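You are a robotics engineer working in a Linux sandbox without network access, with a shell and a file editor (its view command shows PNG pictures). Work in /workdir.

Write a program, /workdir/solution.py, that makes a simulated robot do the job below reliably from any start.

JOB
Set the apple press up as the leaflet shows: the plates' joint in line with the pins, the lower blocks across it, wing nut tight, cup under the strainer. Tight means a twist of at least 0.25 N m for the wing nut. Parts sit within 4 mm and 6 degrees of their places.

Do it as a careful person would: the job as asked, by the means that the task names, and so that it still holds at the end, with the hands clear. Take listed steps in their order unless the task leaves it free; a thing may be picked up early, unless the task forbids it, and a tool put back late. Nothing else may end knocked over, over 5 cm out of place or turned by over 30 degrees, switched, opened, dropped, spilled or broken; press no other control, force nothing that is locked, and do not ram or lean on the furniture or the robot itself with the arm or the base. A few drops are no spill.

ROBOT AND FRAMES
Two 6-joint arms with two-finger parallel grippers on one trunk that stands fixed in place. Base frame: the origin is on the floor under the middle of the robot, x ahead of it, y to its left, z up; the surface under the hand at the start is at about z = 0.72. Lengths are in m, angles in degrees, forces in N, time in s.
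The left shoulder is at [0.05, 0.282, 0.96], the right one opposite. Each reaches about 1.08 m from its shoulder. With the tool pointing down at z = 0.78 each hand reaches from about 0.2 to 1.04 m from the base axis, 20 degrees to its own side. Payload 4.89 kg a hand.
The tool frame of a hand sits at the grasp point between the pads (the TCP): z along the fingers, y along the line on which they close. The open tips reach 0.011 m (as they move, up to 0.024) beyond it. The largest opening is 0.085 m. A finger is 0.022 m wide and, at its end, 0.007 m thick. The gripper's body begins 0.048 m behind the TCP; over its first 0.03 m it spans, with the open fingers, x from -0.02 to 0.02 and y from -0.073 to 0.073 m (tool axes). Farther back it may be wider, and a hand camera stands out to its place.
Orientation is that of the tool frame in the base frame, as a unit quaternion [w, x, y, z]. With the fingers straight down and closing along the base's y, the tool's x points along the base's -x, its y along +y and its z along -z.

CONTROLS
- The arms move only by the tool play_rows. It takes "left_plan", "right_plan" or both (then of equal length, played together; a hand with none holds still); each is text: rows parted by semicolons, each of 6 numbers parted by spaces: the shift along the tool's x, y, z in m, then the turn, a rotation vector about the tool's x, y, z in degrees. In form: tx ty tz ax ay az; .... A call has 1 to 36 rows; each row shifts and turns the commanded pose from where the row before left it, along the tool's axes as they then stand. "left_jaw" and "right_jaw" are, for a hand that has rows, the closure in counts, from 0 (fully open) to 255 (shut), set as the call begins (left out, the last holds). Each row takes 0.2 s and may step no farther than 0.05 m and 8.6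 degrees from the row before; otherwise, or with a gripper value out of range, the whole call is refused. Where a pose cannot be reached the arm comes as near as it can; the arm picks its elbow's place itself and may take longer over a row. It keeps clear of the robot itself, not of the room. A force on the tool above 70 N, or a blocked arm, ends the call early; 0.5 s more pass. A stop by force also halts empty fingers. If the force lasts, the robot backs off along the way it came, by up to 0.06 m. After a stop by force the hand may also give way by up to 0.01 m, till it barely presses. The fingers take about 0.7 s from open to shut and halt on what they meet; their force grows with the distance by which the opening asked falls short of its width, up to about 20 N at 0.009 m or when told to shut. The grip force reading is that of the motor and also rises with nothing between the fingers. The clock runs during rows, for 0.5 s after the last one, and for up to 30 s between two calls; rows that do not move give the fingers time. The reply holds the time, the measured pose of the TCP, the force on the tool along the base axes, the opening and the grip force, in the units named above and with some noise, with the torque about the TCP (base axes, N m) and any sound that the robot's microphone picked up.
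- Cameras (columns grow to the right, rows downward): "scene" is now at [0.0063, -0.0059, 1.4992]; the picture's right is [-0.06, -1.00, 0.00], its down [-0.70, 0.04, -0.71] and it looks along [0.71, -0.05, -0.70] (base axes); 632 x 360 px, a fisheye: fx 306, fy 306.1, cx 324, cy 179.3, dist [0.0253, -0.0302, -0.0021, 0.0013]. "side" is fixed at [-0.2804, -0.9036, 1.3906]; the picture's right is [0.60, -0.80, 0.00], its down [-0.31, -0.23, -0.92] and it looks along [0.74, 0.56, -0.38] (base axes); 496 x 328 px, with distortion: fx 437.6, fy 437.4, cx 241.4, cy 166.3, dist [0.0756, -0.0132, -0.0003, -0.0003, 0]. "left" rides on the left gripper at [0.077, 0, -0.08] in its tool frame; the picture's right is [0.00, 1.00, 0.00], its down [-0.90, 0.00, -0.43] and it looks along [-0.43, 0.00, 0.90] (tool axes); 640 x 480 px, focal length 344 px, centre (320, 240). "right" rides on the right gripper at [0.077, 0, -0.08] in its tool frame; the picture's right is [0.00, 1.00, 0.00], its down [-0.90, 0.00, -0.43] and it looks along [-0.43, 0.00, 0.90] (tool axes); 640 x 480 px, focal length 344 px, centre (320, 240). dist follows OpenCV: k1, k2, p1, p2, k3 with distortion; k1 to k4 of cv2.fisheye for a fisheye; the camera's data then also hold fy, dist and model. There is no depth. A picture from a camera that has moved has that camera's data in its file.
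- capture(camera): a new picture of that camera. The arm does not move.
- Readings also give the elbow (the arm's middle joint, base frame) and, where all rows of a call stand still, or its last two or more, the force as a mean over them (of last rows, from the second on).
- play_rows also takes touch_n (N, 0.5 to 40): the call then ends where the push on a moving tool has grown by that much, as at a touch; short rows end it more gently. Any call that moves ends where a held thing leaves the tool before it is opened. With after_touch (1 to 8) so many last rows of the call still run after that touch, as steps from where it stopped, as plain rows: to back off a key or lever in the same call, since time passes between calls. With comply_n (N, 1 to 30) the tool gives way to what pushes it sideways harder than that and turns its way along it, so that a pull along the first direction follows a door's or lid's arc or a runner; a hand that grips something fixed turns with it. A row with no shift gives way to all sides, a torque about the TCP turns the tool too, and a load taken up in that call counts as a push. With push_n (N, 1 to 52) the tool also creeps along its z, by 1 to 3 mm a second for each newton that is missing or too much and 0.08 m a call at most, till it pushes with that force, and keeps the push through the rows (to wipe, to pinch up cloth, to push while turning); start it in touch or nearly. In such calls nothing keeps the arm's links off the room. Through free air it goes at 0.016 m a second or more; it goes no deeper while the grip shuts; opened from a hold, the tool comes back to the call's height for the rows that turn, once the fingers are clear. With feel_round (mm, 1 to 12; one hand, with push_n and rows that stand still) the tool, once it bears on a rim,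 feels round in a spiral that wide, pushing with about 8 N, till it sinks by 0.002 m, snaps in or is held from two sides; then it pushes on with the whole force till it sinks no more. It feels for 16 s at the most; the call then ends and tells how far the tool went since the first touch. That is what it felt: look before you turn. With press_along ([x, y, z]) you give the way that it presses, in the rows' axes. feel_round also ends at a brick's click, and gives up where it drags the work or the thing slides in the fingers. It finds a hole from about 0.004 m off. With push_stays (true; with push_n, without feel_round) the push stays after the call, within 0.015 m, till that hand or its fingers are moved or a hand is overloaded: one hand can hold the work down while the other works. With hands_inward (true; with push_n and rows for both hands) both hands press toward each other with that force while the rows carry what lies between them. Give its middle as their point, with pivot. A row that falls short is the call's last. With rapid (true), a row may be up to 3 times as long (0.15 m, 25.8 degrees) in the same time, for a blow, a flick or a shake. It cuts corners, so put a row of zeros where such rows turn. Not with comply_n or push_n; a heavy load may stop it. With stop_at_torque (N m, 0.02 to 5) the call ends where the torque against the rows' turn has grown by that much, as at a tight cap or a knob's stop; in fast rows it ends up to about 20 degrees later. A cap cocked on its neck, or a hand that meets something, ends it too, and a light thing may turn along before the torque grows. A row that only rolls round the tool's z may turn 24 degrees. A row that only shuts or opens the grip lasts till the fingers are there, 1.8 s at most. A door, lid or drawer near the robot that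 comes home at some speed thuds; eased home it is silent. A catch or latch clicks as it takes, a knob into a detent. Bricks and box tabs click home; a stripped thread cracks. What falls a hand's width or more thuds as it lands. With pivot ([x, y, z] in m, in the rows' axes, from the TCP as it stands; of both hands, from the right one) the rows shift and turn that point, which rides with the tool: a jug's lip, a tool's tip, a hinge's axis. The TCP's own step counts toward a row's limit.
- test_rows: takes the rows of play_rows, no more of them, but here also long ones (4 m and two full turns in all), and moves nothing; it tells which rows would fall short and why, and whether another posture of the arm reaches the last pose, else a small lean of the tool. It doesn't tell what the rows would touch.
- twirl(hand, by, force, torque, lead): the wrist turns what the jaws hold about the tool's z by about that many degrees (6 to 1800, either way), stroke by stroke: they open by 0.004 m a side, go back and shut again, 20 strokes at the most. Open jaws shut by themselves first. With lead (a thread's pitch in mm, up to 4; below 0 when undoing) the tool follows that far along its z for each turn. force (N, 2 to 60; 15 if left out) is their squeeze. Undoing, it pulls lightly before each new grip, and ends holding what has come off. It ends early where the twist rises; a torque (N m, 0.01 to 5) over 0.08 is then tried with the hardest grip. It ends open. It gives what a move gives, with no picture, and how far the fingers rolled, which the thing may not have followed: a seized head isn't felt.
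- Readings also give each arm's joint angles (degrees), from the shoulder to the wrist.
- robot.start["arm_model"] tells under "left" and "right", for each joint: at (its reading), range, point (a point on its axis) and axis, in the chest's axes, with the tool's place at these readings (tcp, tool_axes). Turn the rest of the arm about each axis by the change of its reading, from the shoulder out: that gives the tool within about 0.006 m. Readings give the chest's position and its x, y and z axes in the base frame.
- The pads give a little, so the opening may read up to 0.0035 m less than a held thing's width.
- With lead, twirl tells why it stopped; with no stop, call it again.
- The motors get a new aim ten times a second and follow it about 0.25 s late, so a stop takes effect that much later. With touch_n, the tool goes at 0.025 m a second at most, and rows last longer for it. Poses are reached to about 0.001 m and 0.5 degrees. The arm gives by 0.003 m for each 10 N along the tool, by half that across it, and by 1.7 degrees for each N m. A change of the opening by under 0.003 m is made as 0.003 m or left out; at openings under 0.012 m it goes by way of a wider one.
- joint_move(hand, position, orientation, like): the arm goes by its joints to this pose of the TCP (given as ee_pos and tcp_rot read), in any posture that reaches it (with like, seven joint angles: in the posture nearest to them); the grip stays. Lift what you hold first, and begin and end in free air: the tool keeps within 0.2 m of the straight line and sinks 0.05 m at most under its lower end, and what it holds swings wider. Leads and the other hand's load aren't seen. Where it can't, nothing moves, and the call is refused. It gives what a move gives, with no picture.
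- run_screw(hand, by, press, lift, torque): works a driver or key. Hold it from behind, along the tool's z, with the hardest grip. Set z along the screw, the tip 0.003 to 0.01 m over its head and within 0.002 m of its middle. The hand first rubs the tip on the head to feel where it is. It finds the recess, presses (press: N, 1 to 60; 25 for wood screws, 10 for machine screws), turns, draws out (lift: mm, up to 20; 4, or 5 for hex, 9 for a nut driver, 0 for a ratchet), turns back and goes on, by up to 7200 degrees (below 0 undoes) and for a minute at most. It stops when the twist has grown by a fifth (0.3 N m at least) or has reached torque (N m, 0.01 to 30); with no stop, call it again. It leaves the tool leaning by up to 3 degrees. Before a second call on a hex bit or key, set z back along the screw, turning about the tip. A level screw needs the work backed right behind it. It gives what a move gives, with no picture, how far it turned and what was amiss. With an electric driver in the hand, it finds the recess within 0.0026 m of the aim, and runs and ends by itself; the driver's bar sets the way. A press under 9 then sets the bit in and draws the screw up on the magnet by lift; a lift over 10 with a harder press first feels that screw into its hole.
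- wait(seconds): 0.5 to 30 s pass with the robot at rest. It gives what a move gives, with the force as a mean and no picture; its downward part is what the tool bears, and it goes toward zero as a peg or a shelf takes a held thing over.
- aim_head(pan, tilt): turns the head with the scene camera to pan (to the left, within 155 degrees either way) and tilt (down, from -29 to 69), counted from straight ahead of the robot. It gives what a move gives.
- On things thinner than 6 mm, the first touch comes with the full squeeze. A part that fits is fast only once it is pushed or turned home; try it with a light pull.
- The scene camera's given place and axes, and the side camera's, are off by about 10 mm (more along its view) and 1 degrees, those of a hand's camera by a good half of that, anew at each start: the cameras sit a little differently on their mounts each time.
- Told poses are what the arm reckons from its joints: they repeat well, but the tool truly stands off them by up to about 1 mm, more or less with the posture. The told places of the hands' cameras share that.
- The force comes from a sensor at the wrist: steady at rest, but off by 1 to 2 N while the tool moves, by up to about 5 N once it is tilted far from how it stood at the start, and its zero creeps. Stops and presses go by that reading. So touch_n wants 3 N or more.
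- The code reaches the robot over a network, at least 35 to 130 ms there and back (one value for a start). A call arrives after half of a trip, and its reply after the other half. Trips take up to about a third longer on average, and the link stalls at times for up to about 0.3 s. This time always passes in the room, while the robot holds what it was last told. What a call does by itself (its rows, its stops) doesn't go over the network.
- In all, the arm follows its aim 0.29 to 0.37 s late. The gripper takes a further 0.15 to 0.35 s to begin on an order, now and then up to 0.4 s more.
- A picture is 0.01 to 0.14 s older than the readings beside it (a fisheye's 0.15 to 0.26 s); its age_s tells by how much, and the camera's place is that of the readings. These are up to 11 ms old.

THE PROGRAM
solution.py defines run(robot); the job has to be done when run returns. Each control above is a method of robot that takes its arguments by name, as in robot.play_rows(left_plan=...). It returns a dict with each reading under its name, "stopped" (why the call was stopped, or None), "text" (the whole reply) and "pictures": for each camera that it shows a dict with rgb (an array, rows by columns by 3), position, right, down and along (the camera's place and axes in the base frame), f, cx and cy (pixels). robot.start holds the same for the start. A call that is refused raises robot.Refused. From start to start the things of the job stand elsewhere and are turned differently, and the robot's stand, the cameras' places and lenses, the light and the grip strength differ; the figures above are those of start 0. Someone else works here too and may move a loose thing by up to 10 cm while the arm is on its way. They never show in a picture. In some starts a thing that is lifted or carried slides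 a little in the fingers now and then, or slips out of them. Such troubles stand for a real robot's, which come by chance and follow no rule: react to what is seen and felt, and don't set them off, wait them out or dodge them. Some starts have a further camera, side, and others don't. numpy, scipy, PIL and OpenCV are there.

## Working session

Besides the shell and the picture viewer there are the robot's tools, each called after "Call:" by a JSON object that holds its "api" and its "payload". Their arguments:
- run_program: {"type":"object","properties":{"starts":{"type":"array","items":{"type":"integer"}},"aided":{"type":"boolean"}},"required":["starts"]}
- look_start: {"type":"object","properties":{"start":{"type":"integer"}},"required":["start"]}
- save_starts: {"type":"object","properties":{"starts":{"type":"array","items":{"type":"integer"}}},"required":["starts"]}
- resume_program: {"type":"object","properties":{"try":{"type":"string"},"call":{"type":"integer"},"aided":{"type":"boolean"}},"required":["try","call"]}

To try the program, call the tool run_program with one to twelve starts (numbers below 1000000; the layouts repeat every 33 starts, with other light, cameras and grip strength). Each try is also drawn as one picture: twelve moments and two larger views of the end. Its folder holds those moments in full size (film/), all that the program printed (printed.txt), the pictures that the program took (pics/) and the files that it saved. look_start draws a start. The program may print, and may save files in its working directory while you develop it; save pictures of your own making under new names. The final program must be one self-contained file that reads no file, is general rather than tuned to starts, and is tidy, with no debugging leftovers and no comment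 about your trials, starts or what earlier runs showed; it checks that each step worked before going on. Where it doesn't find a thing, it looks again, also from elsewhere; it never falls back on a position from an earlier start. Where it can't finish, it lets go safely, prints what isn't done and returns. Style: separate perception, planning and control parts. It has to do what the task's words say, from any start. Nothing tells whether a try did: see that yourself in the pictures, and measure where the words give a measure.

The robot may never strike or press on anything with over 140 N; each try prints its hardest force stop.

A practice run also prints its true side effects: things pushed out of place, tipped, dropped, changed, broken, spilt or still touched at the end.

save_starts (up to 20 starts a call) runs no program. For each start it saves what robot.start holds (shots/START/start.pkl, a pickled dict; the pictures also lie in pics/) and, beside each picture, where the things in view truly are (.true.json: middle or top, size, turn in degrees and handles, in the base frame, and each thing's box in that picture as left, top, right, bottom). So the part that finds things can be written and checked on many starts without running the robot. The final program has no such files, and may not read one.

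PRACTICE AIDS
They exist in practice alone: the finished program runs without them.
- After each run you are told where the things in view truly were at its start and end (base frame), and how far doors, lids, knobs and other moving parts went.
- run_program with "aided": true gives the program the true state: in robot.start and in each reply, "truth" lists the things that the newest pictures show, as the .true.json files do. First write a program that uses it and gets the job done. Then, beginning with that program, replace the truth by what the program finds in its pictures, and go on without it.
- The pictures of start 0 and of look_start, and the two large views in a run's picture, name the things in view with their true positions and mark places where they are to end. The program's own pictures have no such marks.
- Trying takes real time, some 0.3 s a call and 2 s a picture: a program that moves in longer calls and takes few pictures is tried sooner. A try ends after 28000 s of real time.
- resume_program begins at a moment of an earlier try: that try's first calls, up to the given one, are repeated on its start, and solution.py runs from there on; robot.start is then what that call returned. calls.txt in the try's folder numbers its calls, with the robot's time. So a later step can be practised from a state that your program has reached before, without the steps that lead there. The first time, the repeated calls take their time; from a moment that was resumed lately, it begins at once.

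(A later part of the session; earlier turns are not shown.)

```bash
cd /workdir; grep -n "" runs/031_start53/debug.txt | sed -n '1,400p' | awk -F'[][]' '$2>=305' | head -150; cat tmp/v1.py; cat recorder.py
```

```text
45:[305]    held 1 False 0.8 [-0.8 -0.   1.7] [-0.  -0.4 -0. ]
46:[312]    lower the washer True [ 0.2  0.1 -0.7]
47:[316]    sits 0.81 [ 0.1 -0.1  0.2] [-0. -0.  0.] miss 0.04
48:[316] plan left the wing nut 0.51 lean 0  [270. -94.  -0.] [ 0.  0. -5.]
49:[326] let go 0.0 [179. -49. 119.] [-60. 170.   0.]
50:[329] Trying again: the part has slipped out of the fingers.
51:[341]    anchor [-0.3 -0.3  0.9] [-0.1 -0.1  0.1]
52:[344]    anchor [-0.8 -0.8 -1.1] [-0.  0. -0.]
53:[344]    examine [296. -31.   0.] [  -0.    0. -147.] [341, 344] [-22.  78.  24.] [-11.  88. 122.]
54:[344] search nut True [332, 335, 341, 344] [-22.  78.  24.] [-11.  88. 122.]
55:[344] Dragging nut [-22.  78.  24.] [-11.  88. 122.]
56:[366]    anchor [-0.5  0.4  0.5] [ 0.1 -0.1  0.1]
57:[369]    anchor [ 0.  -0.9 -0.8] [-0. -0. -0.]
58:[369]    examine [254. -31.  16.] [92. 15. 43.] [366, 369] [-83. -51.  26.] [ 88. -17.  11.]
59:[369] search nut True [357, 360, 366, 369] [-83. -51.  26.] [ 88. -17.  11.]
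60:[369] Dragging nut [-83. -51.  26.] [ 88. -17.  11.]
61:[375] Trying again: the nut has been moved.
62:[401]    anchor [-0.4 -0.4  0.6] [-0.1 -0.1  0. ]
63:[404]    anchor [-0.6 -0.8 -1. ] [ 0.  0. -0.]
64:[404]    examine [299. -32.  -1.] [  -0.    0. -142.] [401, 404] [-61. -56.  27.] [ 82. -12.   9.]
65:[404] search nut True [378, 381, 385, 388, 391, 394, 401, 404] [-61. -56.  27.] [ 82. -12.   9.]
66:[404] Dragging nut [-61. -56.  27.] [ 82. -12.   9.]
67:[412] Trying again: the nut has been moved.
68:[436]    anchor [-0.3 -0.4  0.8] [-0.1 -0.1  0. ]
69:[439]    anchor [-0.7 -0.9 -1.2] [-0.  0. -0.]
70:[439]    examine [298. -32.  -0.] [  -0.   -0. -145.] [436, 439] [-64. -56.  23.] [ 81. -14.  12.]
71:[439] search nut True [415, 418, 421, 424, 427, 430, 436, 439] [-64. -56.  23.] [ 81. -14.  12.]
72:[439] Dragging nut [-64. -56.  23.] [ 81. -14.  12.]
73:[439] Trying again: there is no way to take the nut.
74:[466]    anchor [-0.4 -0.4  0.8] [-0.1 -0.1  0. ]
75:[469]    anchor [-0.7 -0.9 -1.2] [ 0.  0. -0.]
76:[469]    examine [299. -32.  -0.] [  -0.    0. -145.] [466, 469] [-103.  -59.   23.] [88.  5. 24.]
77:[469] search nut True [445, 448, 451, 454, 457, 460, 466, 469] [-103.  -59.   23.] [88.  5. 24.]
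78:[469] Dragging nut [-103.  -59.   23.] [88.  5. 24.]
79:[473] Trying again: the nut has been moved.
80:[501]    anchor [-0.3 -0.3  0.8] [-0.1 -0.1  0. ]
81:[504]    anchor [-0.5 -1.  -1. ] [ 0.  0. -0.]
82:[504]    examine [308. -41.  11.] [  26.  -75. -124.] [501, 504] [-97. -55.  27.] [ 89. -15.  13.]
83:[504] search nut True [478, 481, 484, 487, 490, 495, 501, 504] [-97. -55.  27.] [ 89. -15.  13.]
84:[504] Dragging nut [-97. -55.  27.] [ 89. -15.  13.]
85:[510] Trying again: the nut has been moved.
86:[534]    anchor [-0.3 -0.4  1. ] [-0.1 -0.1  0. ]
87:[537]    anchor [-0.9 -0.8 -1.2] [ 0.  0. -0.]
88:[537]    examine [296. -30.   0.] [   0.    0. -143.] [534, 537] [-98. -55.  26.] [ 89. -15.  13.]
89:[537] search nut True [513, 516, 519, 522, 525, 528, 534, 537] [-98. -55.  26.] [ 89. -15.  13.]
90:[537] Dragging nut [-98. -55.  26.] [ 89. -15.  13.]
91:[543] Trying again: the nut has been moved.
92:[571]    anchor [-0.3 -0.3  0.8] [-0.1 -0.1  0.1]
93:[574]    anchor [-0.9 -1.  -1. ] [-0.  0.  0.]
94:[574]    examine [298. -31.  -0.] [  -0.   -0. -143.] [571, 574] [-108.  -60.   24.] [90.  1. 32.]
95:[574] search nut True [546, 549, 552, 557, 560, 563, 571, 574] [-108.  -60.   24.] [90.  1. 32.]
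96:[574] Dragging nut [-108.  -60.   24.] [90.  1. 32.]
97:[578] Trying again: the nut has been moved.
98:[600]    anchor [-0.2 -0.5  0.8] [-0.1 -0.1  0. ]
99:[603]    anchor [-0.5 -0.9 -1.2] [ 0.  0. -0.]
100:[603]    examine [299. -32.  -0.] [   0.   -0. -145.] [600, 603] [-54. -56.  27.] [ 80. -14.  11.]
101:[603] search nut True [581, 584, 587, 590, 593, 596, 600, 603] [-54. -56.  27.] [ 80. -14.  11.]
102:[603] Dragging nut [-54. -56.  27.] [ 80. -14.  11.]
103:[607] Trying again: the nut has been moved.
104:[634]    anchor [-0.2 -0.4  1. ] [-0.1 -0.1  0.1]
105:[637]    anchor [-0.7 -1.  -1.1] [ 0.  0. -0.]
106:[637]    examine [299. -32.  -0.] [  -0.    0. -144.] [634, 637] [-63. -56.  26.] [ 82. -12.   9.]
107:[637] search nut True [610, 613, 617, 620, 623, 628, 634, 637] [-63. -56.  26.] [ 82. -12.   9.]
108:[637] Dragging nut [-63. -56.  26.] [ 82. -12.   9.]
109:[645] Trying again: the nut has been moved.
110:[645] Dragging nut [-19. 106.  22.] [ 41. -89. -68.]
111:[648] Trying again: the nut has been moved.
112:[671]    anchor [-0.3 -0.2  0.7] [-0.1 -0.1  0. ]
113:[674]    anchor [-0.7 -1.  -1.1] [ 0.  0. -0.]
114:[674]    examine [302. -33.  -0.] [  -0.    0. -142.] [671, 674] None
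115:[716] search nut True [652, 655, 658, 661, 664, 667, 671, 674, 678, 682, 685, 688, 692, 697, 702, 705, 710, 716] None
116:[729]    anchor [-0.5 -0.3  0.6] [-0.1 -0.1  0. ]
117:[732]    anchor [-0.6 -0.8 -1.2] [-0.  0.  0.]
118:[732]    examine [303. -29.  -0.] [  -0.    0. -136.] [729, 732] None
119:[785] search nut True [721, 724, 729, 732, 739, 742, 745, 748, 751, 755, 759, 762, 765, 769, 772, 777, 782, 785] None
120:[811]    anchor [-0.3 -0.4  0.8] [-0.1 -0.1  0. ]
121:[814]    anchor [-0.6 -1.  -1.2] [-0.  0. -0.]
122:[814]    examine [312. -42.  16.] [  62.  -97. -111.] [811, 814] [-36.  78.  26.] [ -2. 113. 108.]
123:[814] search nut True [788, 791, 796, 801, 804, 807, 811, 814] [-36.  78.  26.] [ -2. 113. 108.]
124:[814] Dragging nut [-36.  78.  26.] [ -2. 113. 108.]
125:[814] Trying again: there is no way to take the nut.
126:[814] wall 3285 cpu 1075
import sys; sys.path.insert(0,'/workdir')
from dev import *
R=Run(sys.argv[1]); ims=[]
for i in map(int,sys.argv[2:]):
    v=R.view(i); im=np.ascontiguousarray(overlay(v,[],1)); cv2.putText(im,str(i),(8,24),0,.8,(0,255,255),2); ims.append(im)
grid(ims,min(len(ims),3 if len(ims)>4 else 2),'/workdir/tmp/o.png')
# ---- development recorder ----
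import pickle as _pickle, time as _time, traceback as _tb, builtins as _bi, random as _random
_LIMIT, _AGAIN, _DROPS, _SKEW, _UNTIL, _TIP, _ONLY = 1500, 12, 0, 0, None, 0, None
class _Recorder:
    def __init__(s, robot):
        s.robot, s.start, s.Refused, s.log, s.truth = robot, robot.start, robot.Refused, [], None
        s.keep('start', {}, robot.start)
    def keep(s, name, args, reply):
        r = dict(reply)
        r['pictures'] = {c: {**p, 'rgb': cv2.imencode('.png', p['rgb'], [cv2.IMWRITE_PNG_COMPRESSION, 1])[1]} for c, p in (reply.get('pictures') or {}).items()}
        s.log.append((name, args, r))
    def __getattr__(s, name):
        def call(**args):
            if len(s.log) > _LIMIT: raise _Abort('dev abort')
            try:
                reply = getattr(s.robot, name)(**args)
            except s.Refused as e:
                s.log.append((name, args, {'refused': str(e)})); raise
            s.keep(name, args, reply)
            return reply
        return call
class _Abort(BaseException): pass
_run = run
def run(robot):
    rec = _Recorder(robot); t0 = _time.time(); again = []; events = []; out = open('debug.txt', 'w'); G = globals(); state = {}
    def note(*a): _bi.print(f'[{len(rec.log)-1}]', *a, file=out, flush=True)
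    def say(*a):
        note(*a); _bi.print(f'[{len(rec.log)-1}]', *a)
        if str(a[0]).startswith('Giving'): note(_tb.format_exc())
        if str(a[0]).startswith('Trying'):
            again.append(1)
            if len(again) >= _AGAIN + 2 * _DROPS + 6 * _TIP: raise _Abort('dev abort')
    G['print'] = say
    def parts(scene): return [(p.kind, p.at, p.last, p.seat and p.seat.name) for p in scene.parts]
    def wrap(owner, name, before, after=None):
        old = owner[name] if isinstance(owner, dict) else getattr(owner, name)
        def new(*a, **k):
            e = dict(what=name, call=len(rec.log) - 1, parts=parts(state['scene']) if 'scene' in state else None, **before(*a, **k)); events.append(e)
            r = old(*a, **k)
            e['end'], e['after'] = len(rec.log) - 1, parts(state['scene']) if 'scene' in state else None
            if isinstance(r, (np.ndarray, bool, np.bool_)): e['result'] = r
            if isinstance(r, Sighting): e['result'], e['support'], e['colour'] = r.at, r.support, r.colour
            if after:
                try: after(e, r, *a, **k)
                except Exception as x: note('note failed', name, repr(x))
            return r
        owner.__setitem__(name, new) if isinstance(owner, dict) else setattr(owner, name, new)
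    look = Arm.look
    def indexed(self):
        view = look(self); view.index = len(rec.log) - 1; return view
    Arm.look = indexed
    mm = lambda v: (np.asarray(v) * 1e3).round(1)
    def dev(a, b): d = inverse(a) @ b; return f'{mm(d[:3, 3])} {turn_of(d).round(1)}'
    def local(at): d = inverse(state['scene'].press) @ at; return f'{mm(d[:3, 3]).round()} {turn_of(d).round()}'
    wrap(Scout, 'take_stock', lambda self: state.update(scene=self.scene, arms=self.arms) or {}, lambda e, r, self: note('missing', [p.kind for p in self.scene.missing()]))
    wrap(G, 'calibrate_by_press', lambda views, press: {}, lambda e, r, views, press: note('calibrated', len(views), round(r[1].support, 2), r[1].values.round(2)))
    wrap(G, 'sight_held', lambda views, kind, held, contact, *a: dict(index=views[0].index, views=[v.index for v in views], kind=kind, held=held, contact=contact),
         lambda e, r, views, kind, held, *a: note('   held', len(views), r.moved, round(r.support, 2), dev(views[0].tool @ held, r.at)))
    wrap(G, 'anchor', lambda view, *a: dict(index=view.index, before=view.camera), lambda e, r, *a: e.update(drift=r.lens.drift) or note('   anchor', dev(e['before'], r.camera)))
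    wrap(Handler, 'take', lambda self, plan: note('plan', plan.arm.hand, plan.seat.name, round(plan.cost, 2), 'lean', round(180 - lean_of(plan.hold.tool)), 'cramped' * plan.hold.cramped, local(plan.source))
         or dict(kind=plan.part.kind, hand=plan.arm.hand, source=plan.source, tool=plan.hold.tool, seat=plan.seat.name))
    wrap(Handler, 'lower', lambda self, plan: dict(kind=plan.part.kind, goal=plan.goal, held=plan.held, seat=plan.seat.name),
         lambda e, r, self, plan: note('   lower', plan.seat.name, r, mm((plan.arm.tool - plan.route(self.scene.press)[-1])[:3, 3])))
    wrap(Handler, 'release', lambda self, plan: dict(kind=plan.part.kind, goal=plan.goal, held=plan.held, stroke=plan.seat.stroke, seat=plan.seat.name),
         lambda e, r, self, plan: e.update(result=plan.part.at) or note('   sits', state.pop('support', None), dev(plan.goal, plan.part.at), 'miss', round(plan.seat.miss(self.scene.press, plan.part.at), 2)))
    for name in ('sight_resting', 'sight_threaded'):
        def keep(*a, _old=G[name], **k):
            r = _old(*a, **k); state['support'] = round(r.support, 2); return r
        G[name] = keep
    wrap(Handler, 'adjust', lambda self, plan: say('Adjusting', plan.seat.name, dev(plan.goal, plan.part.at)) or {})
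    wrap(Handler, 'drag', lambda self, part: say('Dragging', part.kind, local(part.at)) or {})
    wrap(Handler, 'let_go', lambda self, arm: note('let go', round(arm.gap, 4), local(arm.tool)) or {})
    wrench = Handler.wrench
    def wrenched(crank, turned):
        r = wrench(crank, turned); note('wrench', round(turned), r, 'of', round(crank.travel)); return r
    Handler.wrench = staticmethod(wrenched)
    wrap(Scout, 'search', lambda self, part, *a: dict(kind=part.kind, fallen=part.fallen),
         lambda e, r, self, part, *a: note('search', part.kind, part.fallen, [v.index for v in r], None if part.at is None else local(part.at)))
    wrap(Scout, 'examine', lambda self, part: dict(kind=part.kind, found=part.at), lambda e, r, self, part: note('   examine', local(e['found']), [v.index for v in r], None if part.at is None else local(part.at)))
    wrap(Scene, 'detect', lambda self, views, area, doubted=(), guesses=(): dict(guesses=guesses, refuted=list(self.refuted), views=[v.index for v in views], area=(area.frame, area.size, area.cell), doubted=[self.parts.index(p) for p in doubted], fell=[p.fell_from for p in self.parts], fallen=[p.fallen for p in self.parts]))
    rng = _random.Random(int(sum(robot.start['left_ee_pos']) * 1e6))
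    take, advance, play = Handler.take, Job.advance, Arm.play
    def skewed(self, plan):
        take(self, plan); state['drop'] = None
        if rng.random() < _SKEW:
            values = (rng.uniform(-2, 2), 0, rng.uniform(-1, 3), 0, rng.uniform(-15, 15), 0)
            plan.held = plan.gripped = nudged(plan.held, values, carry(plan.held, plan.hold.contact)); note('SKEW', np.round(values, 1))
        if state.get('drops', 0) < _DROPS and rng.random() < 0.3: state['drop'] = rng.randint(1, 24)
        if lean_of(plan.source) < 20 and state.get(plan.part.kind, 0) < _TIP:
            state[plan.part.kind] = state.get(plan.part.kind, 0) + 1; state['tip'] = plan.part.kind
    def dropping(self, poses, gap=None, **options):
        if self.holding and state.get('tip'):
            kind, width, start = state.pop('tip'), self.holding, self.aim; up = shifted(start, z=0.09); out = bearing(start[:2, 3] - self.kinematics.base[:2])
            tilts = [pose(up[:3, 3], turn((*(a * heading(out - 90 + b)), 0)) @ up[:3, :3]) for a in {'strainer': (100, 90, 80, 70), 'pin': (20,)}.get(kind, (80, 70, 60)) for b in (0, 15, -15, 30, -30)]
            good = [t for t in tilts if np.isfinite(self.kinematics.solve(t[None])[0][0])]
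            if good:
                tilt = good[0]; low = max(carry(tilt, gripper_cloud(0.085)[:, :3])[:, 2].min(), 0); low = min(low, (self.kinematics.solve(tilt[None])[2][0, :, 2] - 0.066).min())
                tilt = shifted(tilt, z=max(0.72 + 0.06 - low, -0.03)); up = shifted(up, z=max(tilt[2, 3] - up[2, 3], 0))
                play(self, self.rows_through([up, tilt], 0.02)); self.holding = 0.0; say('TIP', kind, local(self.tool)); play(self, [self.aim] * 4, min(width + 0.025, 0.085))
                play(self, self.rows_through([at_height(start, tilt[2, 3] + 0.03)], 0.02), 0.0); self.holding = width
                return play(self, [self.aim] * 2, 0.0)
        if not self.holding or not state.get('drop') or options: return play(self, poses, gap, **options)
        if len(poses) < state['drop']:
            state['drop'] -= len(poses); return play(self, poses, gap)
        k, width, self.holding = state['drop'], self.holding, 0.0; state['drop'] = None; state['drops'] = state.get('drops', 0) + 1
        play(self, poses[:k]); say('DROP', local(self.tool)); play(self, [self.aim] * 3, min(width + 0.025, 0.085)); self.holding = width
        return play(self, [self.aim] * 6, 0.0)
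    if _ONLY: STEPS[:] = [step for step in STEPS if step[0].kind in _ONLY]; Handler.tighten = lambda self, nut: None
    def advancing(self):
        if _UNTIL and not any(self.empty(step) for step in STEPS[:_UNTIL]): raise _Abort
        advance(self)
    Handler.take, Job.advance, Arm.play = skewed, advancing, dropping
    try:
        _run(rec)
    except _Abort:
        _bi.print('ABORT')
    except Exception as e:
        _bi.print(_tb.format_exc(), file=out); _bi.print('CRASH', repr(e))
    finally:
        _pickle.dump(rec.log, open('log.pkl', 'wb'))
        if 'scene' in state:
            _pickle.dump(dict(events=events, press=state['scene'].press, leaflet=state['scene'].leaflet,
                              lenses={a.hand: (a.lens.mount, a.lens.drift, a.lens.white) for a in state['arms']}), open('events.pkl', 'wb'))
        note('wall', round(_time.time() - t0), 'cpu', round(_time.process_time())); out.close()
```

View /workdir/runs/031_start53/film.png

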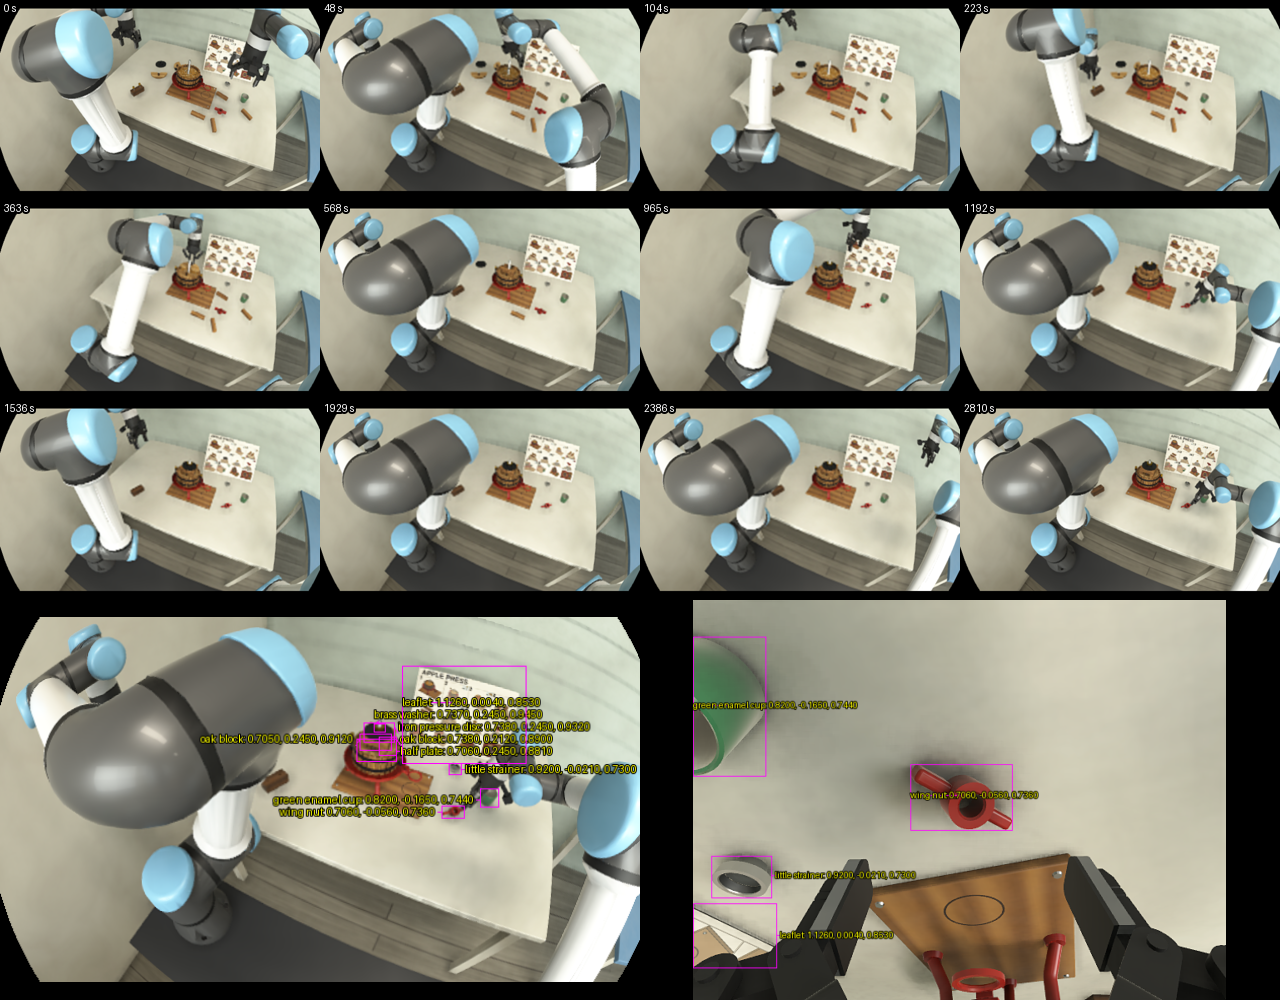

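```bash
cd /workdir; python tmp/v1.py 031_start53 341 344 366 369; cat src/i_scout.py
```

```text
# =============================================================================
# Control: moving about and looking
# =============================================================================

HEAD_POSES = [(0, 45), (35, 45), (-35, 45), (0, 30), (70, 45), (-70, 45)]
PRESS_MARKS = np.array([  # points that a view of the press should show
    (0, 0, 0.25), (LUG_OFFSET + 0.008, 0, 0.16), (-LUG_OFFSET - 0.008, 0, 0.16), (RING_OFFSET, 0, 0.085),
    (0, 0.07, 0.17), (0, -0.07, 0.17), (0.19, 0.1, 0.015), (0.19, -0.1, 0.015), (-0.1, -0.1, 0.015)])
CATCHES = np.array([  # points of the press on which a falling part may come to rest
    *[(*(out * heading(angle)), z) for out, z in ((0.04, 0.165), (0.092, 0.105)) for angle in range(30, 360, 60)],
    *lattice((-0.09, 0, 0.12, 0.18), (-0.09, 0.09), [0.032]), (0.17, 0, 0.032)])


class Scout:
    """Moves the arms about the scene, one at a time, and keeps the scene up to date through their cameras."""

    def __init__(self, link):
        self.link, self.arms = link, link.arms
        self.scene = Scene(self.spot_press())
        self.planner = Planner(self.scene, self.arms)
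        self.lookouts = {arm: Lookout(arm, self.planner) for arm in self.arms}

    def spot_press(self):
        score, press = find_press([View(self.link.reading["pictures"]["scene"], self.link.head)])
        for pan, tilt in HEAD_POSES:
            if score > PRESS_SCORE:
                break
            self.link.call("aim_head", pan=pan, tilt=tilt)
            self.link.rest()
            score, press = find_press([self.link.overview()])
        if score <= PRESS_SCORE:
            raise Mishap("the press was not found")
        return press

    def go(self, arm, target, gap=WIDEST):
        """Brings an empty hand to a pose, after sending the other one home."""
        self.park(arm.partner)
        self.travel(arm, target, gap)

    def park(self, arm):
        if length(arm.aim[:3, 3] - self.planner.homes[arm][:3, 3]) > 0.01:
            self.travel(arm, self.planner.homes[arm], WIDEST)

    def travel(self, arm, target, gap):
        """Moves an empty hand straight to a pose, or else up and by way of its home."""
        path = self.planner.travel(arm, arm.aim, target, gap)
        if path is None:
            above, home = at_height(arm.aim, max(arm.aim[2, 3], TABLE_HEIGHT + 0.33)), self.planner.homes[arm]
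            legs = [self.planner.travel(arm, start, end, gap) for start, end in ((above, home), (home, target))]
            if any(leg is None for leg in legs):
                raise Mishap(f"the {arm.hand} arm has no way there")
            if arm.feel([above], 8, 0.01):
                raise Mishap(f"the {arm.hand} hand cannot rise")
            path = legs[0] + legs[1]
        arm.move(path, gap)

    def survey(self, arm, points, wanted, limit):
        """Takes views until some points have been shown as well as wanted. Lessens wanted by what was seen."""
        views, enough = [], 0.04 * wanted.sum()
        while len(views) < limit and wanted.sum() > enough:
            gain, tool, quality = self.lookouts[arm].best(points, wanted, self.scene.fixtures())
            if gain < 0.06:
                break
            self.lookouts[arm].used.append(tool)
            self.go(arm, tool)
            views.append(arm.look())
            wanted -= np.minimum(quality, wanted)
        return views

    def view_along(self, arm, direction, body, hiding, keenness=1):
        """A close view of a body, much along a direction, in a list; empty if the arm can get none."""
        path = self.planner.side_view(arm, body, direction, hiding, keenness)
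        if path is None:
            return []
        arm.move(path, WIDEST)
        return [anchor(arm.look(), self.scene.press, [*hiding, body])]

    def second_view(self, arm, first, body, but=None):
        """A view of a body across the line of sight of a first one, in a list; empty if the arm can get none."""
        hiding = self.scene.bodies(but) + (first.fingers() if arm.partner.holding else [])
        return self.view_along(arm, first.tool[:3, 1], body, hiding)

    def table_points(self):
        """Points all over the free table top."""
        axes = [np.arange(low + 0.04, high, 0.04) for low, high in zip(WORK_LOW, WORK_HIGH)]
        points = carry(self.scene.press, lattice(*axes, [0.015]))
        return points[np.min([distance_to(body, points) for body in self.scene.fixtures()], axis=0) > 0.02]

    def take_stock(self):
        """Looks over the table with both hands, calibrates their cameras, and finds the press and the parts."""
        scene, views = self.scene, []
        for arm in self.arms:
            self.park(arm)
        score, leaflet = find_leaflet([self.link.overview()], scene.press)
        scene.leaflet = leaflet if score > LEAFLET_SCORE else None
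        points = self.table_points()
        distances = {arm: np.linalg.norm(points - arm.kinematics.base, axis=1) for arm in self.arms}
        for arm in sorted(self.arms, key=lambda arm: -apart(self.planner.homes[arm], scene.press)):
            own = self.survey(arm, points, 1.4 * (distances[arm] <= np.minimum(*distances.values())), 6)
            press = self.calibrate(arm, own)
            if views:
                arm.lens.drift = scene.press @ inverse(press)
                arm.aim = arm.lens.drift @ arm.aim
            else:
                scene.press = press
            views += own
        scene.leaflet = max((score, leaflet), find_leaflet(views, scene.press), key=lambda found: found[0])[1]
        scene.detect(views, scene.whole_table())

    def calibrate(self, arm, views):
        """Adds views of the press to those of an arm until its camera is calibrated.

        Returns the pose of the press as that arm reckons it.
        """
        for _ in range(3):
            views += self.survey(arm, carry(self.scene.press, PRESS_MARKS), np.full(len(PRESS_MARKS), 9.0), 3)
            if not views:
                break
            arm.lens.white = np.median([table_colour(view.rgb) for view in views], axis=0)
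            calibrate_by_pads(views[-1])
            _, press = find_press(views, self.scene.press)
            if showing := views_of(views, (FRAME, press), [], 6):
                press, fit = calibrate_by_press(showing, press)
                if fit.support > 0.4:
                    return press
        raise Mishap(f"the {arm.hand} camera could not be calibrated")

    def recheck(self, arm, part):
        """Looks at a part and its neighbours from where the hand is, and makes sure that the part has not been moved."""
        scene, views, before = self.scene, [arm.look()], part.at
        scene.detect(views, scene.table_around(before[:3, 3], 0.2), scene.in_view(views, before[:3, 3], 0.14))
        if part.at is None and part.steady:
            part.at, part.steady = before, False
        if part.at is None or apart(part.at, before) > 0.006 or lean_of(inverse(before) @ part.at) > 20:
            scene.refuted.append((part.kind, before))
            raise Mishap(f"the {part.kind} has been moved")

    def search(self, part, likely=()):
        """Looks for a missing part: round where it was last, and then ever farther away. Returns the views."""
        scene, views = self.scene, []
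        if not part.searches:
            for lookout in self.lookouts.values():
                lookout.used.clear()
        part.searches += 1
        last = scene.press[:3, 3] if part.last is None else part.last
        origin = part.fell_from if part.fallen else last
        spots = np.vstack([self.table_points(), carry(scene.press, CATCHES)[:None if part.fallen else 0]])
        for centre, reach, limit in ((last, 0.21 if part.last is None else 0.13, 2), (origin, 0.3, 4), (origin, 2.0, 5)):
            points = spots[np.linalg.norm(spots[:, :2] - centre[:2], axis=1) < reach]
            wanted, new = np.full(len(points), 1.5), []
            for arm in sorted(self.arms, key=lambda arm: length(arm.kinematics.base - centre)):
                if wanted.sum() > 0.3 * len(points):
                    new += self.survey(arm, points, wanted, limit)
            views += new
            if new:
                area = scene.table_around(centre, reach + 0.1) if reach < 1 else scene.whole_table()
                guesses = [*likely, *scene.seeds_aloft(views, part)] if part.fallen else []
                scene.detect(views, area, scene.in_view(views, centre, 0.2), [(part.kind, at) for at in guesses])
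            if part.at is not None and part.fallen:
                views += self.examine(part)
            if part.at is not None:
                break
        return views

    def examine(self, part):
        """Looks closely from two sides how a fallen part lies, and whether it is there at all. Returns the views."""
        scene, views, at = self.scene, [], part.at
        arm = min(self.arms, key=lambda arm: length(arm.kinematics.base - at[:3, 3]))
        self.park(arm.partner)
        for angle in bearing(at[:2, 3] - arm.kinematics.base[:2]) + np.array([-50, 50]):
            views += self.view_along(arm, unit(np.r_[heading(angle), -1.3]), part.body, scene.bodies(part), 8)
        if len(views) == 2:
            part.lose()
            guesses = [(part.kind, guess) for guess in (at, *scene.seeds_aloft(views, part))]
            scene.detect(views, scene.table_around(at[:3, 3], 0.12), guesses=guesses)
        if part.at is None:
            scene.refuted.append((part.kind, at))
        return views
```

View /workdir/tmp/o.png

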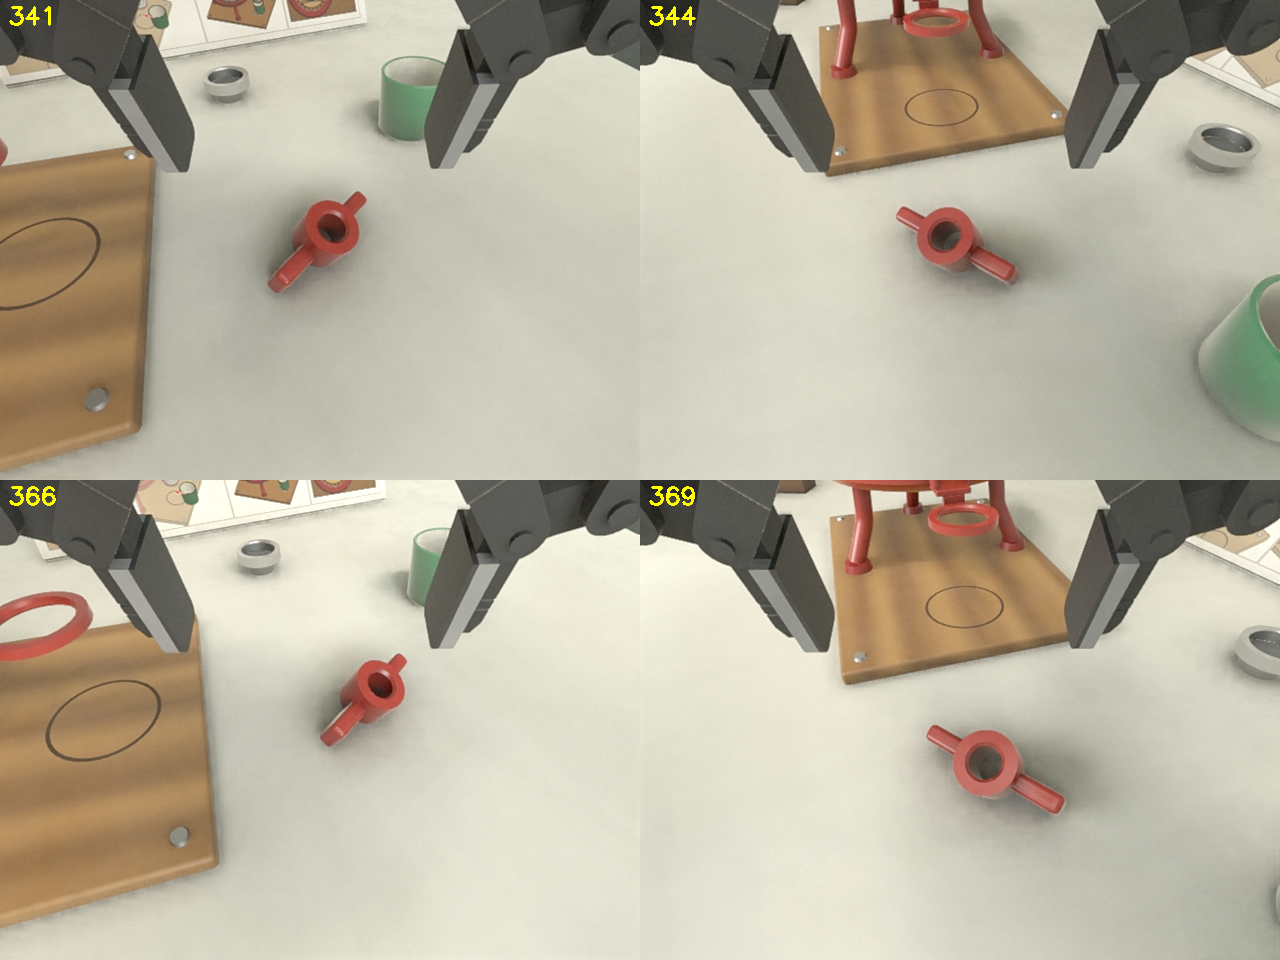

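```bash
cd /workdir; cat src/e_scene.py
```

```text
# =============================================================================
# Perception: what is where
# =============================================================================

TABLE_HEIGHT = 0.72
WORK_LOW, WORK_HIGH = np.array([-0.57, -0.35]), np.array([0.67, 0.42])  # the table top, in the press's frame
PRESS_SCORE, LEAFLET_SCORE = 0.38, 0.36  # the least scores at which they count as found
SLIDES = [(0, 0, 0), (0, -5, 0), (4, 0, 0), (-4, 0, 0), (0, 0, 5), (0, 0, -5), (0, 0, 14), (0, 0, -14)]  # mm, mm, degrees
SWINGS = [(0, 0, sense * angle) for angle in range(24, 80, 11) for sense in (1, -1)]  # only two views tell these apart
LEANS = [(0, 0, 0), (5, 12, 0), (5, -12, 0), (5, 0, 12), (5, 0, -12)]  # mm up, degrees, degrees
LEDGES = [(0.011, 0.24), (0.145, 0.08), (0.159, 0.08), (0.1645, 0.09), (0.181, 0.06),
          (0.203, 0.06), (0.221, 0.04)]  # the heights at which a thing may lie on the press, and how far from the screw
HEAPS = (0.014, 0.022, 0.034)  # the heights at which it may lie on other parts


def nudged(at, values, centre):
    """A pose, shifted by millimetres and turned about a point by degrees."""
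    return pose(centre + np.asarray(values[:3]) / 1000, values[3:6]) @ pose(-centre) @ at


@cache
def pattern_of(kind, rest=None):
    if kind == "press":
        return Pattern([(PRESS, np.eye(4))], ["red", "stave"], 0.26, 0.006, 0.03, edge_share=0)
    if kind == "leaflet":
        return Pattern(leaflet_bodies(np.eye(4)), ["print"], 0.27, 0.008, 0.015, edge_share=0, surround=1.05)
    return Pattern([(SHAPES[kind], rest.at)], [rest.paint], 0.09, 0.002, 0.008)


def find_press(views, near=None):
    """The score and rough pose of the press: anywhere before the robot, or near a pose."""
    if near is None:
        area, yaws = Area(upright(z=TABLE_HEIGHT), (0, -1.1), (1.4, 1.1), 0.006), np.arange(0, 360, 10)
    else:
        area, yaws = Area.around(near, 0.3, 0.006), np.arange(-10, 11, 2)
    return Mosaic(views, area).sweep(pattern_of("press"), yaws, 1, 0.1)[0]


def find_leaflet(views, press):
    """The score and pose of the leaflet, which stands behind the press."""
    mosaic = Mosaic(views, Area(press, (-0.7, -0.1), (0.8, 0.6), 0.008), [(PRESS, press)])
    return mosaic.sweep(pattern_of("leaflet"), np.arange(-40, 41, 3), 1, 0.1)[0]


def best_shift(view, bodies, context, shifts):
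    """Of some shifts of bodies along the camera's axes, the one that lays their outlines best on the picture's edges."""
    image, camera = view.image, view.camera
    traces = [Trace(view, image, camera, body, [*bodies, *context], 1) for body in bodies]
    points = np.vstack([carry(inverse(camera) @ at, trace.points) for trace, (_, at) in zip(traces, bodies)])
    angles = 2 * np.radians(bearing(np.vstack([trace.normals for trace in traces])))
    edges = cv2.GaussianBlur(np.dstack(oriented_edges(image, 0.02)), (0, 0), 1.3)
    scores = [(sample(edges, view.pixels(points + some[:, None])) * np.c_[np.cos(angles), np.sin(angles)]).sum((1, 2))
              for some in np.array_split(shifts, len(shifts) // 4000 + 1)]
    return shifts[np.concatenate(scores).argmax()]


def pads_of(view):
    return [(PAD, at) for at in finger_poses(view.tool, view.gap)]


def calibrate_by_pads(view):
    """Finds the place of a hand's camera on its mount from its own finger pads."""
    toward = unit(carry(inverse(CAMERA_IN_TOOL), (0, 0, 0)))
    steps = lattice(np.arange(-0.013, 0.0131, 0.0007), np.arange(-0.013, 0.0131, 0.0007), np.arange(-0.027, 0.027, 0.0015))
    view.lens.mount = np.eye(4)
    shift = best_shift(view, pads_of(view), view.fingers(), steps @ np.array([(1, 0, 0), (0, 1, 0), toward]))
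    fit = fit_edges([view], lambda values, view: (view.told @ mount_pose(values), pads_of(view)),
                    [*(-1000 * shift), 0, 0, 0], [2, 2, 2, 0.4, 0.4, 0.4], [5, 3, 2])
    view.lens.mount = mount_pose(fit.values)
    return fit


def calibrate_by_press(views, press):
    """Fits the mount of a hand's camera together with the press. Returns the pose of the press and the fit."""
    lens = views[0].lens

    def placed(values):
        return nudged(press, [*values[6:9], 0, 0, values[9]], press[:3, 3])

    def stage(values, view):
        return view.told @ mount_pose(values), [(PRESS, placed(values)), *pads_of(view)]

    start = [*(1000 * lens.mount[:3, 3]), *turn_of(lens.mount), 0, 0, 0, 0]
    fit = fit_edges(views, stage, start, [1.5, 1.5, 1.5, 0.6, 0.6, 0.6, 8, 8, 3, 3], [14, 8, 4, 2.5])
    lens.mount = mount_pose(fit.values)
    return placed(fit.values), fit


def anchor(view, press, context):
    """Takes out of a view what its arm misreckons in that posture, as far as the press shows it."""
    eye = view.camera[:3, 3]
    fit = fit_edges([view], lambda values, view: (nudged(view.camera, values, eye), [(PRESS, press)]),
                    np.zeros(6), (1, 1, 1, 0.15, 0.15, 0.15), [5, 2.5], context)
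    view.lens = replace(view.lens, drift=nudged(view.lens.drift, fit.values, eye))
    return view


def colour_match(view, body, context, first=0):
    """How well a view agrees with the paint of a body's first solid, and how large a share of that paint it shows."""
    shape, at = body
    if shape is SHAPES["cup"] and lean_of(at) > 45:
        first = 1
    corners = view.pixels(carry(inverse(view.camera) @ at, corners_of(shape[first:])))
    pixels = lattice(*np.linspace(corners.min(0), corners.max(0), 28).T)
    eye, rays = view.camera[:3, 3], view.rays(pixels, view.camera)
    depth, paint = cast(eye, rays, [body])
    shown = (depth < cast(eye, rays, [*context, *view.fingers()])[0]) & ((pixels > 0) & (pixels < view.size - 1)).all(1)
    painted = paint == PAINT_NAMES.index(shape[first].paint)
    if (shown & painted).sum() < 4:
        return 0.0, 0.0
    colours = sample(view.image, pixels[shown & painted][None])
    return float(cue(shape[first].paint, colours).mean()), float(shown[painted].mean())


def accent_shows(views, kind, at, context):
    """Whether the knob of a plate or the shaft of a lying pin has its colour, which tells them from wood and pulp."""
    if kind != "plate" and (kind != "pin" or lean_of(at) < 45):
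        return True
    matches = [colour_match(view, (SHAPES[kind], at), context, 1) for view in views]
    return np.mean([match for match, share in matches if share > 0.5] or 0) > 0.45


@dataclass
class Sighting:
    at: np.ndarray
    support: float
    colour: float
    bonus: float = 0.0  # for being where it was expected
    moved: bool = False  # it has slid in the fingers

    @property
    def score(self):
        return self.support * self.colour ** 0.5 + self.bonus


def views_of(views, body, context, count=3, share=0.4):
    """The nearest few views that show a good part of a body."""
    middle = carry(body[1], middle_of(body[0]))
    ahead = [view for view in views if unit(carry(inverse(view.camera), middle))[2] > 0.6]
    ahead.sort(key=lambda view: length(view.camera[:3, 3] - middle))
    return list(itertools.islice((view for view in ahead if colour_match(view, body, context)[1] > share), count))


def sight(views, kind, at, context, spread, spans, frame=np.eye(4), centre=None):
    """Fits a thing near a pose. spread is in millimetres and degrees, along the axes of a frame."""
    shape, local = SHAPES[kind], inverse(frame) @ at
    centre = carry(local, middle_of(shape) if centre is None else centre)
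    fit = fit_edges(views, lambda values, view: (view.camera, [(shape, frame @ nudged(local, values, centre))]),
                    np.zeros(6), spread, spans, context)
    at = frame @ nudged(local, fit.values, centre)
    colour = max(colour_match(view, (shape, at), context)[0] for view in views)
    return Sighting(at, fit.support if fit.points >= 12 else 0.0, colour)


def sight_held(views, kind, held, contact, context):
    """Fits a part in the fingers, between which it may have slid or swung. The first view is the holding hand's."""
    at, across = views[0].tool @ held, views[0].tool[:3, 1]
    ahead = unit(np.cross(across, at[:3, 2]))
    frame = pose(rotation=np.c_[ahead, across, np.cross(ahead, across)])
    swivel, alone = 3 if kind == "plate" else 0.4, len(views) == 1
    context = context if alone else [*context, *views[0].fingers()]
    starts = [frame @ nudged(inverse(frame) @ at, (x, 0, z, 0, swing, 0), carry(inverse(frame) @ at, contact))
              for x, z, swing in SLIDES + ([] if alone else SWINGS)]
    slid = max((sight(views, kind, start, context, (4, 0.3, 4, 0.5, 6, swivel), [16, 9, 5, 2.5], frame, contact)
                for start in starts), key=lambda seen: seen.support)
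    give = (0.7, 0.25, 1, 0.3, 0.6, swivel) if alone else (1.5, 0.3, 1.5, 0.5, 3, swivel)
    firm = sight(views, kind, at, context, give, [7, 4, 2.5], frame, contact)
    margin = 0.12 if alone and kind not in ("plate", "block") else 0.03
    return replace(slid, moved=True) if slid.support > firm.support + margin else firm


def sight_resting(views, kind, at, context, may_lean=False):
    """Fits a part that rests near a pose."""
    shifts = lattice(*[np.arange(-0.009, 0.0091, 0.001)] * 2, [0])
    axes = views[0].camera[:3, :3]
    shift = axes @ best_shift(views[0], [(SHAPES[kind], at)], [*context, *views[0].fingers()], shifts @ axes)
    level = max((sight(views, kind, start, context, (6, 6, 0.4, 0.2, 0.2, 8), [9, 5, 2.5])
                 for start in [at, shifted(at, *shift)][:1 + (length(shift) > 0.002)]), key=lambda seen: seen.support)
    if not may_lean:
        return level
    centre = carry(level.at, middle_of(SHAPES[kind]))
    leaning = max((sight(views, kind, nudged(level.at, (0, 0, *lean, 0), centre), context, (4, 4, 5, 8, 8, 6), [14, 8, 4, 2.5])
                   for lean in LEANS), key=lambda seen: seen.support)
    sightlines = unit(np.array([view.camera[:3, 3] for view in views]) - centre)
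    margin = 0.22 if (sightlines @ sightlines.T).min() > 0.9 else 0.06
    return leaning if leaning.support > level.support + margin else level


def sight_threaded(views, kind, at, context):
    """Fits a part that a hole or the screw keeps upright and in line: all that can be amiss is its height."""
    return max((sight(views, kind, shifted(at, z=rise), context, (0.8, 0.8, 4, 0.3, 0.3, 6), [9, 5, 2.5])
                for rise in (0, 0.006, 0.012, 0.02)), key=lambda seen: seen.score)


def overlap(a, b):
    """Whether two bodies take up the same room."""
    def inner_points(shape, at):
        return carry(at, np.vstack([0.7 * corners_of([solid]) + 0.3 * middle_of([solid]) for solid in shape]))
    return min(distance_to(a, inner_points(*b)).min(), distance_to(b, inner_points(*a)).min()) < -0.0005


@dataclass(eq=False)
class Part:
    kind: str
    at: np.ndarray = None  # None while its place is not known, or a hand holds it
    last: np.ndarray = None  # the point at which it was last known to be
    seat: object = None
    fell_from: np.ndarray = None  # where it left a hand; since then it may lie on anything, and any way up
    searches: int = 0  # how often it has been looked for since it was lost
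    steady: bool = False  # a search has found it just where it had been lost

    @property
    def body(self):
        return SHAPES[self.kind], self.at

    @property
    def fallen(self):
        return self.fell_from is not None

    def distance(self, at):
        """How far a pose is from where the part was last known to be."""
        return 9.0 if self.last is None else length(self.last - at[:3, 3])

    def lose(self, place=None):
        """Forgets the pose of the part; with a place, it has fallen from there."""
        self.last, self.fell_from = (self.at[:3, 3], self.fell_from) if place is None else (place, place)
        self.at, self.seat, self.searches = None, None, 0


class Scene:
    """What is known of the press, the leaflet and the parts."""

    GOOD, SURE = 0.33, 0.45  # the least scores for a part on the bare table, and anywhere else
    PLAIN = 0.65  # a part that shows so well in its old place is not searched for

    def __init__(self, press):
        self.press, self.leaflet = press, None
        self.parts = [Part(kind) for kind, count in COUNTS.items() for _ in range(count)]
        self.refuted = []  # the kinds and poses of parts that a hand did not find where they seemed to be

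    @property
    def floor(self):
        return self.press[2, 3]

    def fixtures(self):
        return [(PRESS, self.press), *([] if self.leaflet is None else leaflet_bodies(self.leaflet)[:1])]

    def bodies(self, but=None):
        return self.fixtures() + [part.body for part in self.parts if part.at is not None and part is not but]

    def loose(self, kind=None):
        return [part for part in self.parts if part.at is not None and part.seat is None and kind in (None, part.kind)]

    def missing(self, kind=None):
        return [part for part in self.parts if part.at is None and kind in (None, part.kind)]

    def in_view(self, views, point, reach):
        """The loose parts near a point that some views ought to show."""
        return [part for part in self.loose() if length(part.at[:2, 3] - point[:2]) < reach
                and views_of(views, part.body, self.bodies(part), share=0.55)]

    def inland(self, at):
        """How far a pose is within the edge of the table."""
        level = carry(inverse(self.press), at[:3, 3])[:2]
        return np.minimum(level - WORK_LOW, WORK_HIGH - level).min()

    def whole_table(self):
        return Area(self.press, WORK_LOW, WORK_HIGH, 0.002)

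    def table_around(self, point, reach):
        return Area.around(upright(*point[:2], self.floor), reach, 0.002)

    def rests(self, kind):
        """The ways in which a missing part of a kind may rest."""
        fallen = any(part.fallen for part in self.missing(kind))
        return [UPRIGHT[kind], *(OVERTURNED.get(kind, []) if fallen else [])]

    def seeds(self, mosaic, kind, rests):
        """The poses at which a mosaic may show a kind of part."""
        return [at @ rest.at for rest in rests
                for score, at in mosaic.sweep(pattern_of(kind, rest), np.arange(0, max(rest.period, 1), 12),
                                              len(self.missing(kind)) + 3, 0.02) if score > 0.15]

    def seeds_aloft(self, views, part):
        """The poses at which some views may show a fallen part lying on the press, or on other parts."""
        kind, (*place, top), seeds = part.kind, part.fell_from, []
        ledges = [(shifted(self.press, z=height), reach) for height, reach in LEDGES]
        ledges += [(upright(*place, self.floor + height), 0.16) for height in HEAPS]
        for frame, reach in ledges:
            if frame[2, 3] < top + 0.01 and length(frame[:2, 3] - place) < reach + 0.2:
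                above = [solid for solid in PRESS if self.floor + solid.high > frame[2, 3] + 0.03]
                mosaic = Mosaic(views, Area.around(frame, reach, 0.002), [(above, self.press), *self.fixtures()[1:]])
                seeds += self.seeds(mosaic, kind, OVERTURNED[kind] if kind == "pin" else self.rests(kind))
        return [at for at in seeds if -0.005 < self.air_under(kind, at) < 0.008]

    def detect(self, views, area, doubted=(), guesses=()):
        """Searches an area of the table for the missing parts, and for some whose places are in doubt.

        guesses are further kinds and poses to try.
        """
        hints = []
        for part in doubted:
            context = self.bodies(part)
            seen = self.sight(views, part.kind, part.at, context)
            if seen.score > self.PLAIN and apart(seen.at, part.at) < 0.004 and not part.fallen:
                part.at = seen.at
            else:
                hints.append((part.kind, part.at))
                part.lose()
        mosaic = Mosaic(views, area, self.fixtures())
        for kind in filter(self.missing, COUNTS):
            seeds = self.seeds(mosaic, kind, self.rests(kind)) + [at for name, at in guesses if name == kind]
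            self.adopt(kind, views, seeds, [at for name, at in hints if name == kind])

    def check_stack(self, views):
        """Takes the topmost blocks off their seats if some views show that they have been knocked aside."""
        stack = [part for part in self.parts if part.seat and part.kind in ("block", "disc")]
        for part in [part for part in stack if all(other.at[2, 3] < part.at[2, 3] + 0.005 for other in stack)]:
            context = self.bodies(part)
            if part.kind == "block" and (showing := views_of(views, part.body, context, share=0.55)):
                seen = sight_resting(showing, part.kind, part.at, context)
                if seen.score < self.GOOD or part.seat.miss(self.press, seen.at) > 0.9:
                    part.lose(part.at[:3, 3])

    def air_under(self, kind, at):
        """How far a part at a pose is from touching anything; below 0 if it reaches into something."""
        points = carry(at, outline_of(SHAPES[kind]))
        return min(points[:, 2].min() - self.floor, *(distance_to(body, points).min() for body in self.bodies()))

    def taken(self, kind, at):
        """Whether a pose reaches into another part. Standing pins do so with their holder."""
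        return any(overlap((SHAPES[kind], at), part.body) for part in self.parts if part.at is not None
                   and ({kind, part.kind} != {"pin", "holder"} or max(lean_of(at), lean_of(part.at)) > 20))

    def believable(self, views, kind, seen):
        if seen.score < self.GOOD or self.inland(seen.at) < -0.02 or self.taken(kind, seen.at):
            return False
        showing, air = views_of(views, (SHAPES[kind], seen.at), self.bodies()), self.air_under(kind, seen.at)
        if not showing or not accent_shows(showing, kind, seen.at, self.bodies()):
            return False
        if any(length(seen.at[2, :3] - rest.at[2, :3]) < 0.02 and seen.at[2, 3] - rest.at[2, 3] < self.floor + 0.005
               for rest in self.rests(kind)):
            return distance_to((BOARD, self.press), carry(seen.at, outline_of(SHAPES[kind])) + (0, 0, 0.004)).min() > -0.003
        return seen.score > self.SURE and -0.003 < air < 0.0045

    def oddity(self, kind, at):
        """How much less likely a pose is for a missing part: overturned, high up, or far from where it fell."""
        ran = [length(part.fell_from[:2] - at[:2, 3]) if part.fallen else 0 for part in self.missing(kind)]
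        return 0.05 * (lean_of(at) > 45) + 0.1 * (at[2, 3] > self.floor + 0.08) + 0.5 * min(ran)

    def settled(self, kind, at):
        """The pose into which a part would sink on what lies under it."""
        centre = carry(at, middle_of(SHAPES[kind]))
        points = carry(at, outline_of(SHAPES[kind]))
        low = [([solid for solid in shape if place[2, 3] + solid.high < points[:, 2].min() + 0.024], place)
               for shape, place in self.bodies() if lean_of(place) < 90]
        depths = np.fmax(top_of(low, points)[0], self.floor) - points[:, 2]
        slopes = lattice(*[np.linspace(-0.45, 0.45, 37)] * 2)
        rises = (depths - slopes @ (points - centre)[:, :2].T).max(1)
        best = (rises + 0.004 * np.linalg.norm(slopes, axis=1)).argmin()
        x, y = np.degrees(np.arctan(slopes[best]))
        return nudged(at, (0, 0, 1000 * rises[best], y, -x, 0), centre)

    def spun(self, kind, sightings):
        """Poses all round for a round part on its side, whose patch of colour does not tell which way it points."""
        if kind not in ("cup", "strainer") or not sightings:
            return []
        x, y, _ = carry(max(sightings, key=lambda seen: seen.score).at, middle_of(SHAPES[kind]))
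        return [upright(x, y, self.floor, yaw) @ OVERTURNED[kind][0].at for yaw in range(0, 360, 24)]

    @staticmethod
    def sight(views, kind, at, context, may_lean=False):
        """Fits a resting part in the best of some views."""
        showing = views_of(views, (SHAPES[kind], at), context)
        return sight_resting(showing, kind, at, context, may_lean) if showing else Sighting(at, 0.0, 0.0)

    def adopt(self, kind, views, seeds, hints=()):
        """Takes the seeds that fit best for the missing parts of a kind. Hints are earlier poses: glare cannot refute them."""
        context = self.bodies()
        sightings = [self.sight(views, kind, at, context) for at in hints]
        for seen, at in zip(sightings, hints):
            if apart(seen.at, at) < 0.004:
                seen.colour, seen.bonus = max(seen.colour, 0.8), 0.1
        fallen = any(part.fallen for part in self.missing(kind))
        sightings += [self.sight(views, kind, at, context) for at in seeds if fallen or not self.taken(kind, at)]
        if fallen:
            sightings += [self.sight(views, kind, at, context) for at in self.spun(kind, sightings)]
            best = sorted(sightings, key=lambda seen: self.oddity(kind, seen.at) - seen.score)[:8]
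            sightings += [self.sight(views, kind, self.settled(kind, seen.at), context, k < 4) for k, seen in enumerate(best)]
        for seen in sightings:
            seen.bonus -= 0.08 * sum(name == kind and apart(at, seen.at) < 0.012 for name, at in self.refuted)
        for seen in sorted(sightings, key=lambda seen: self.oddity(kind, seen.at) - seen.score):
            if self.missing(kind) and self.believable(views, kind, seen):
                part = min(self.missing(kind), key=lambda part: part.distance(seen.at))
                part.at, part.steady = seen.at, part.searches > 0 and part.distance(seen.at) < 0.003
```

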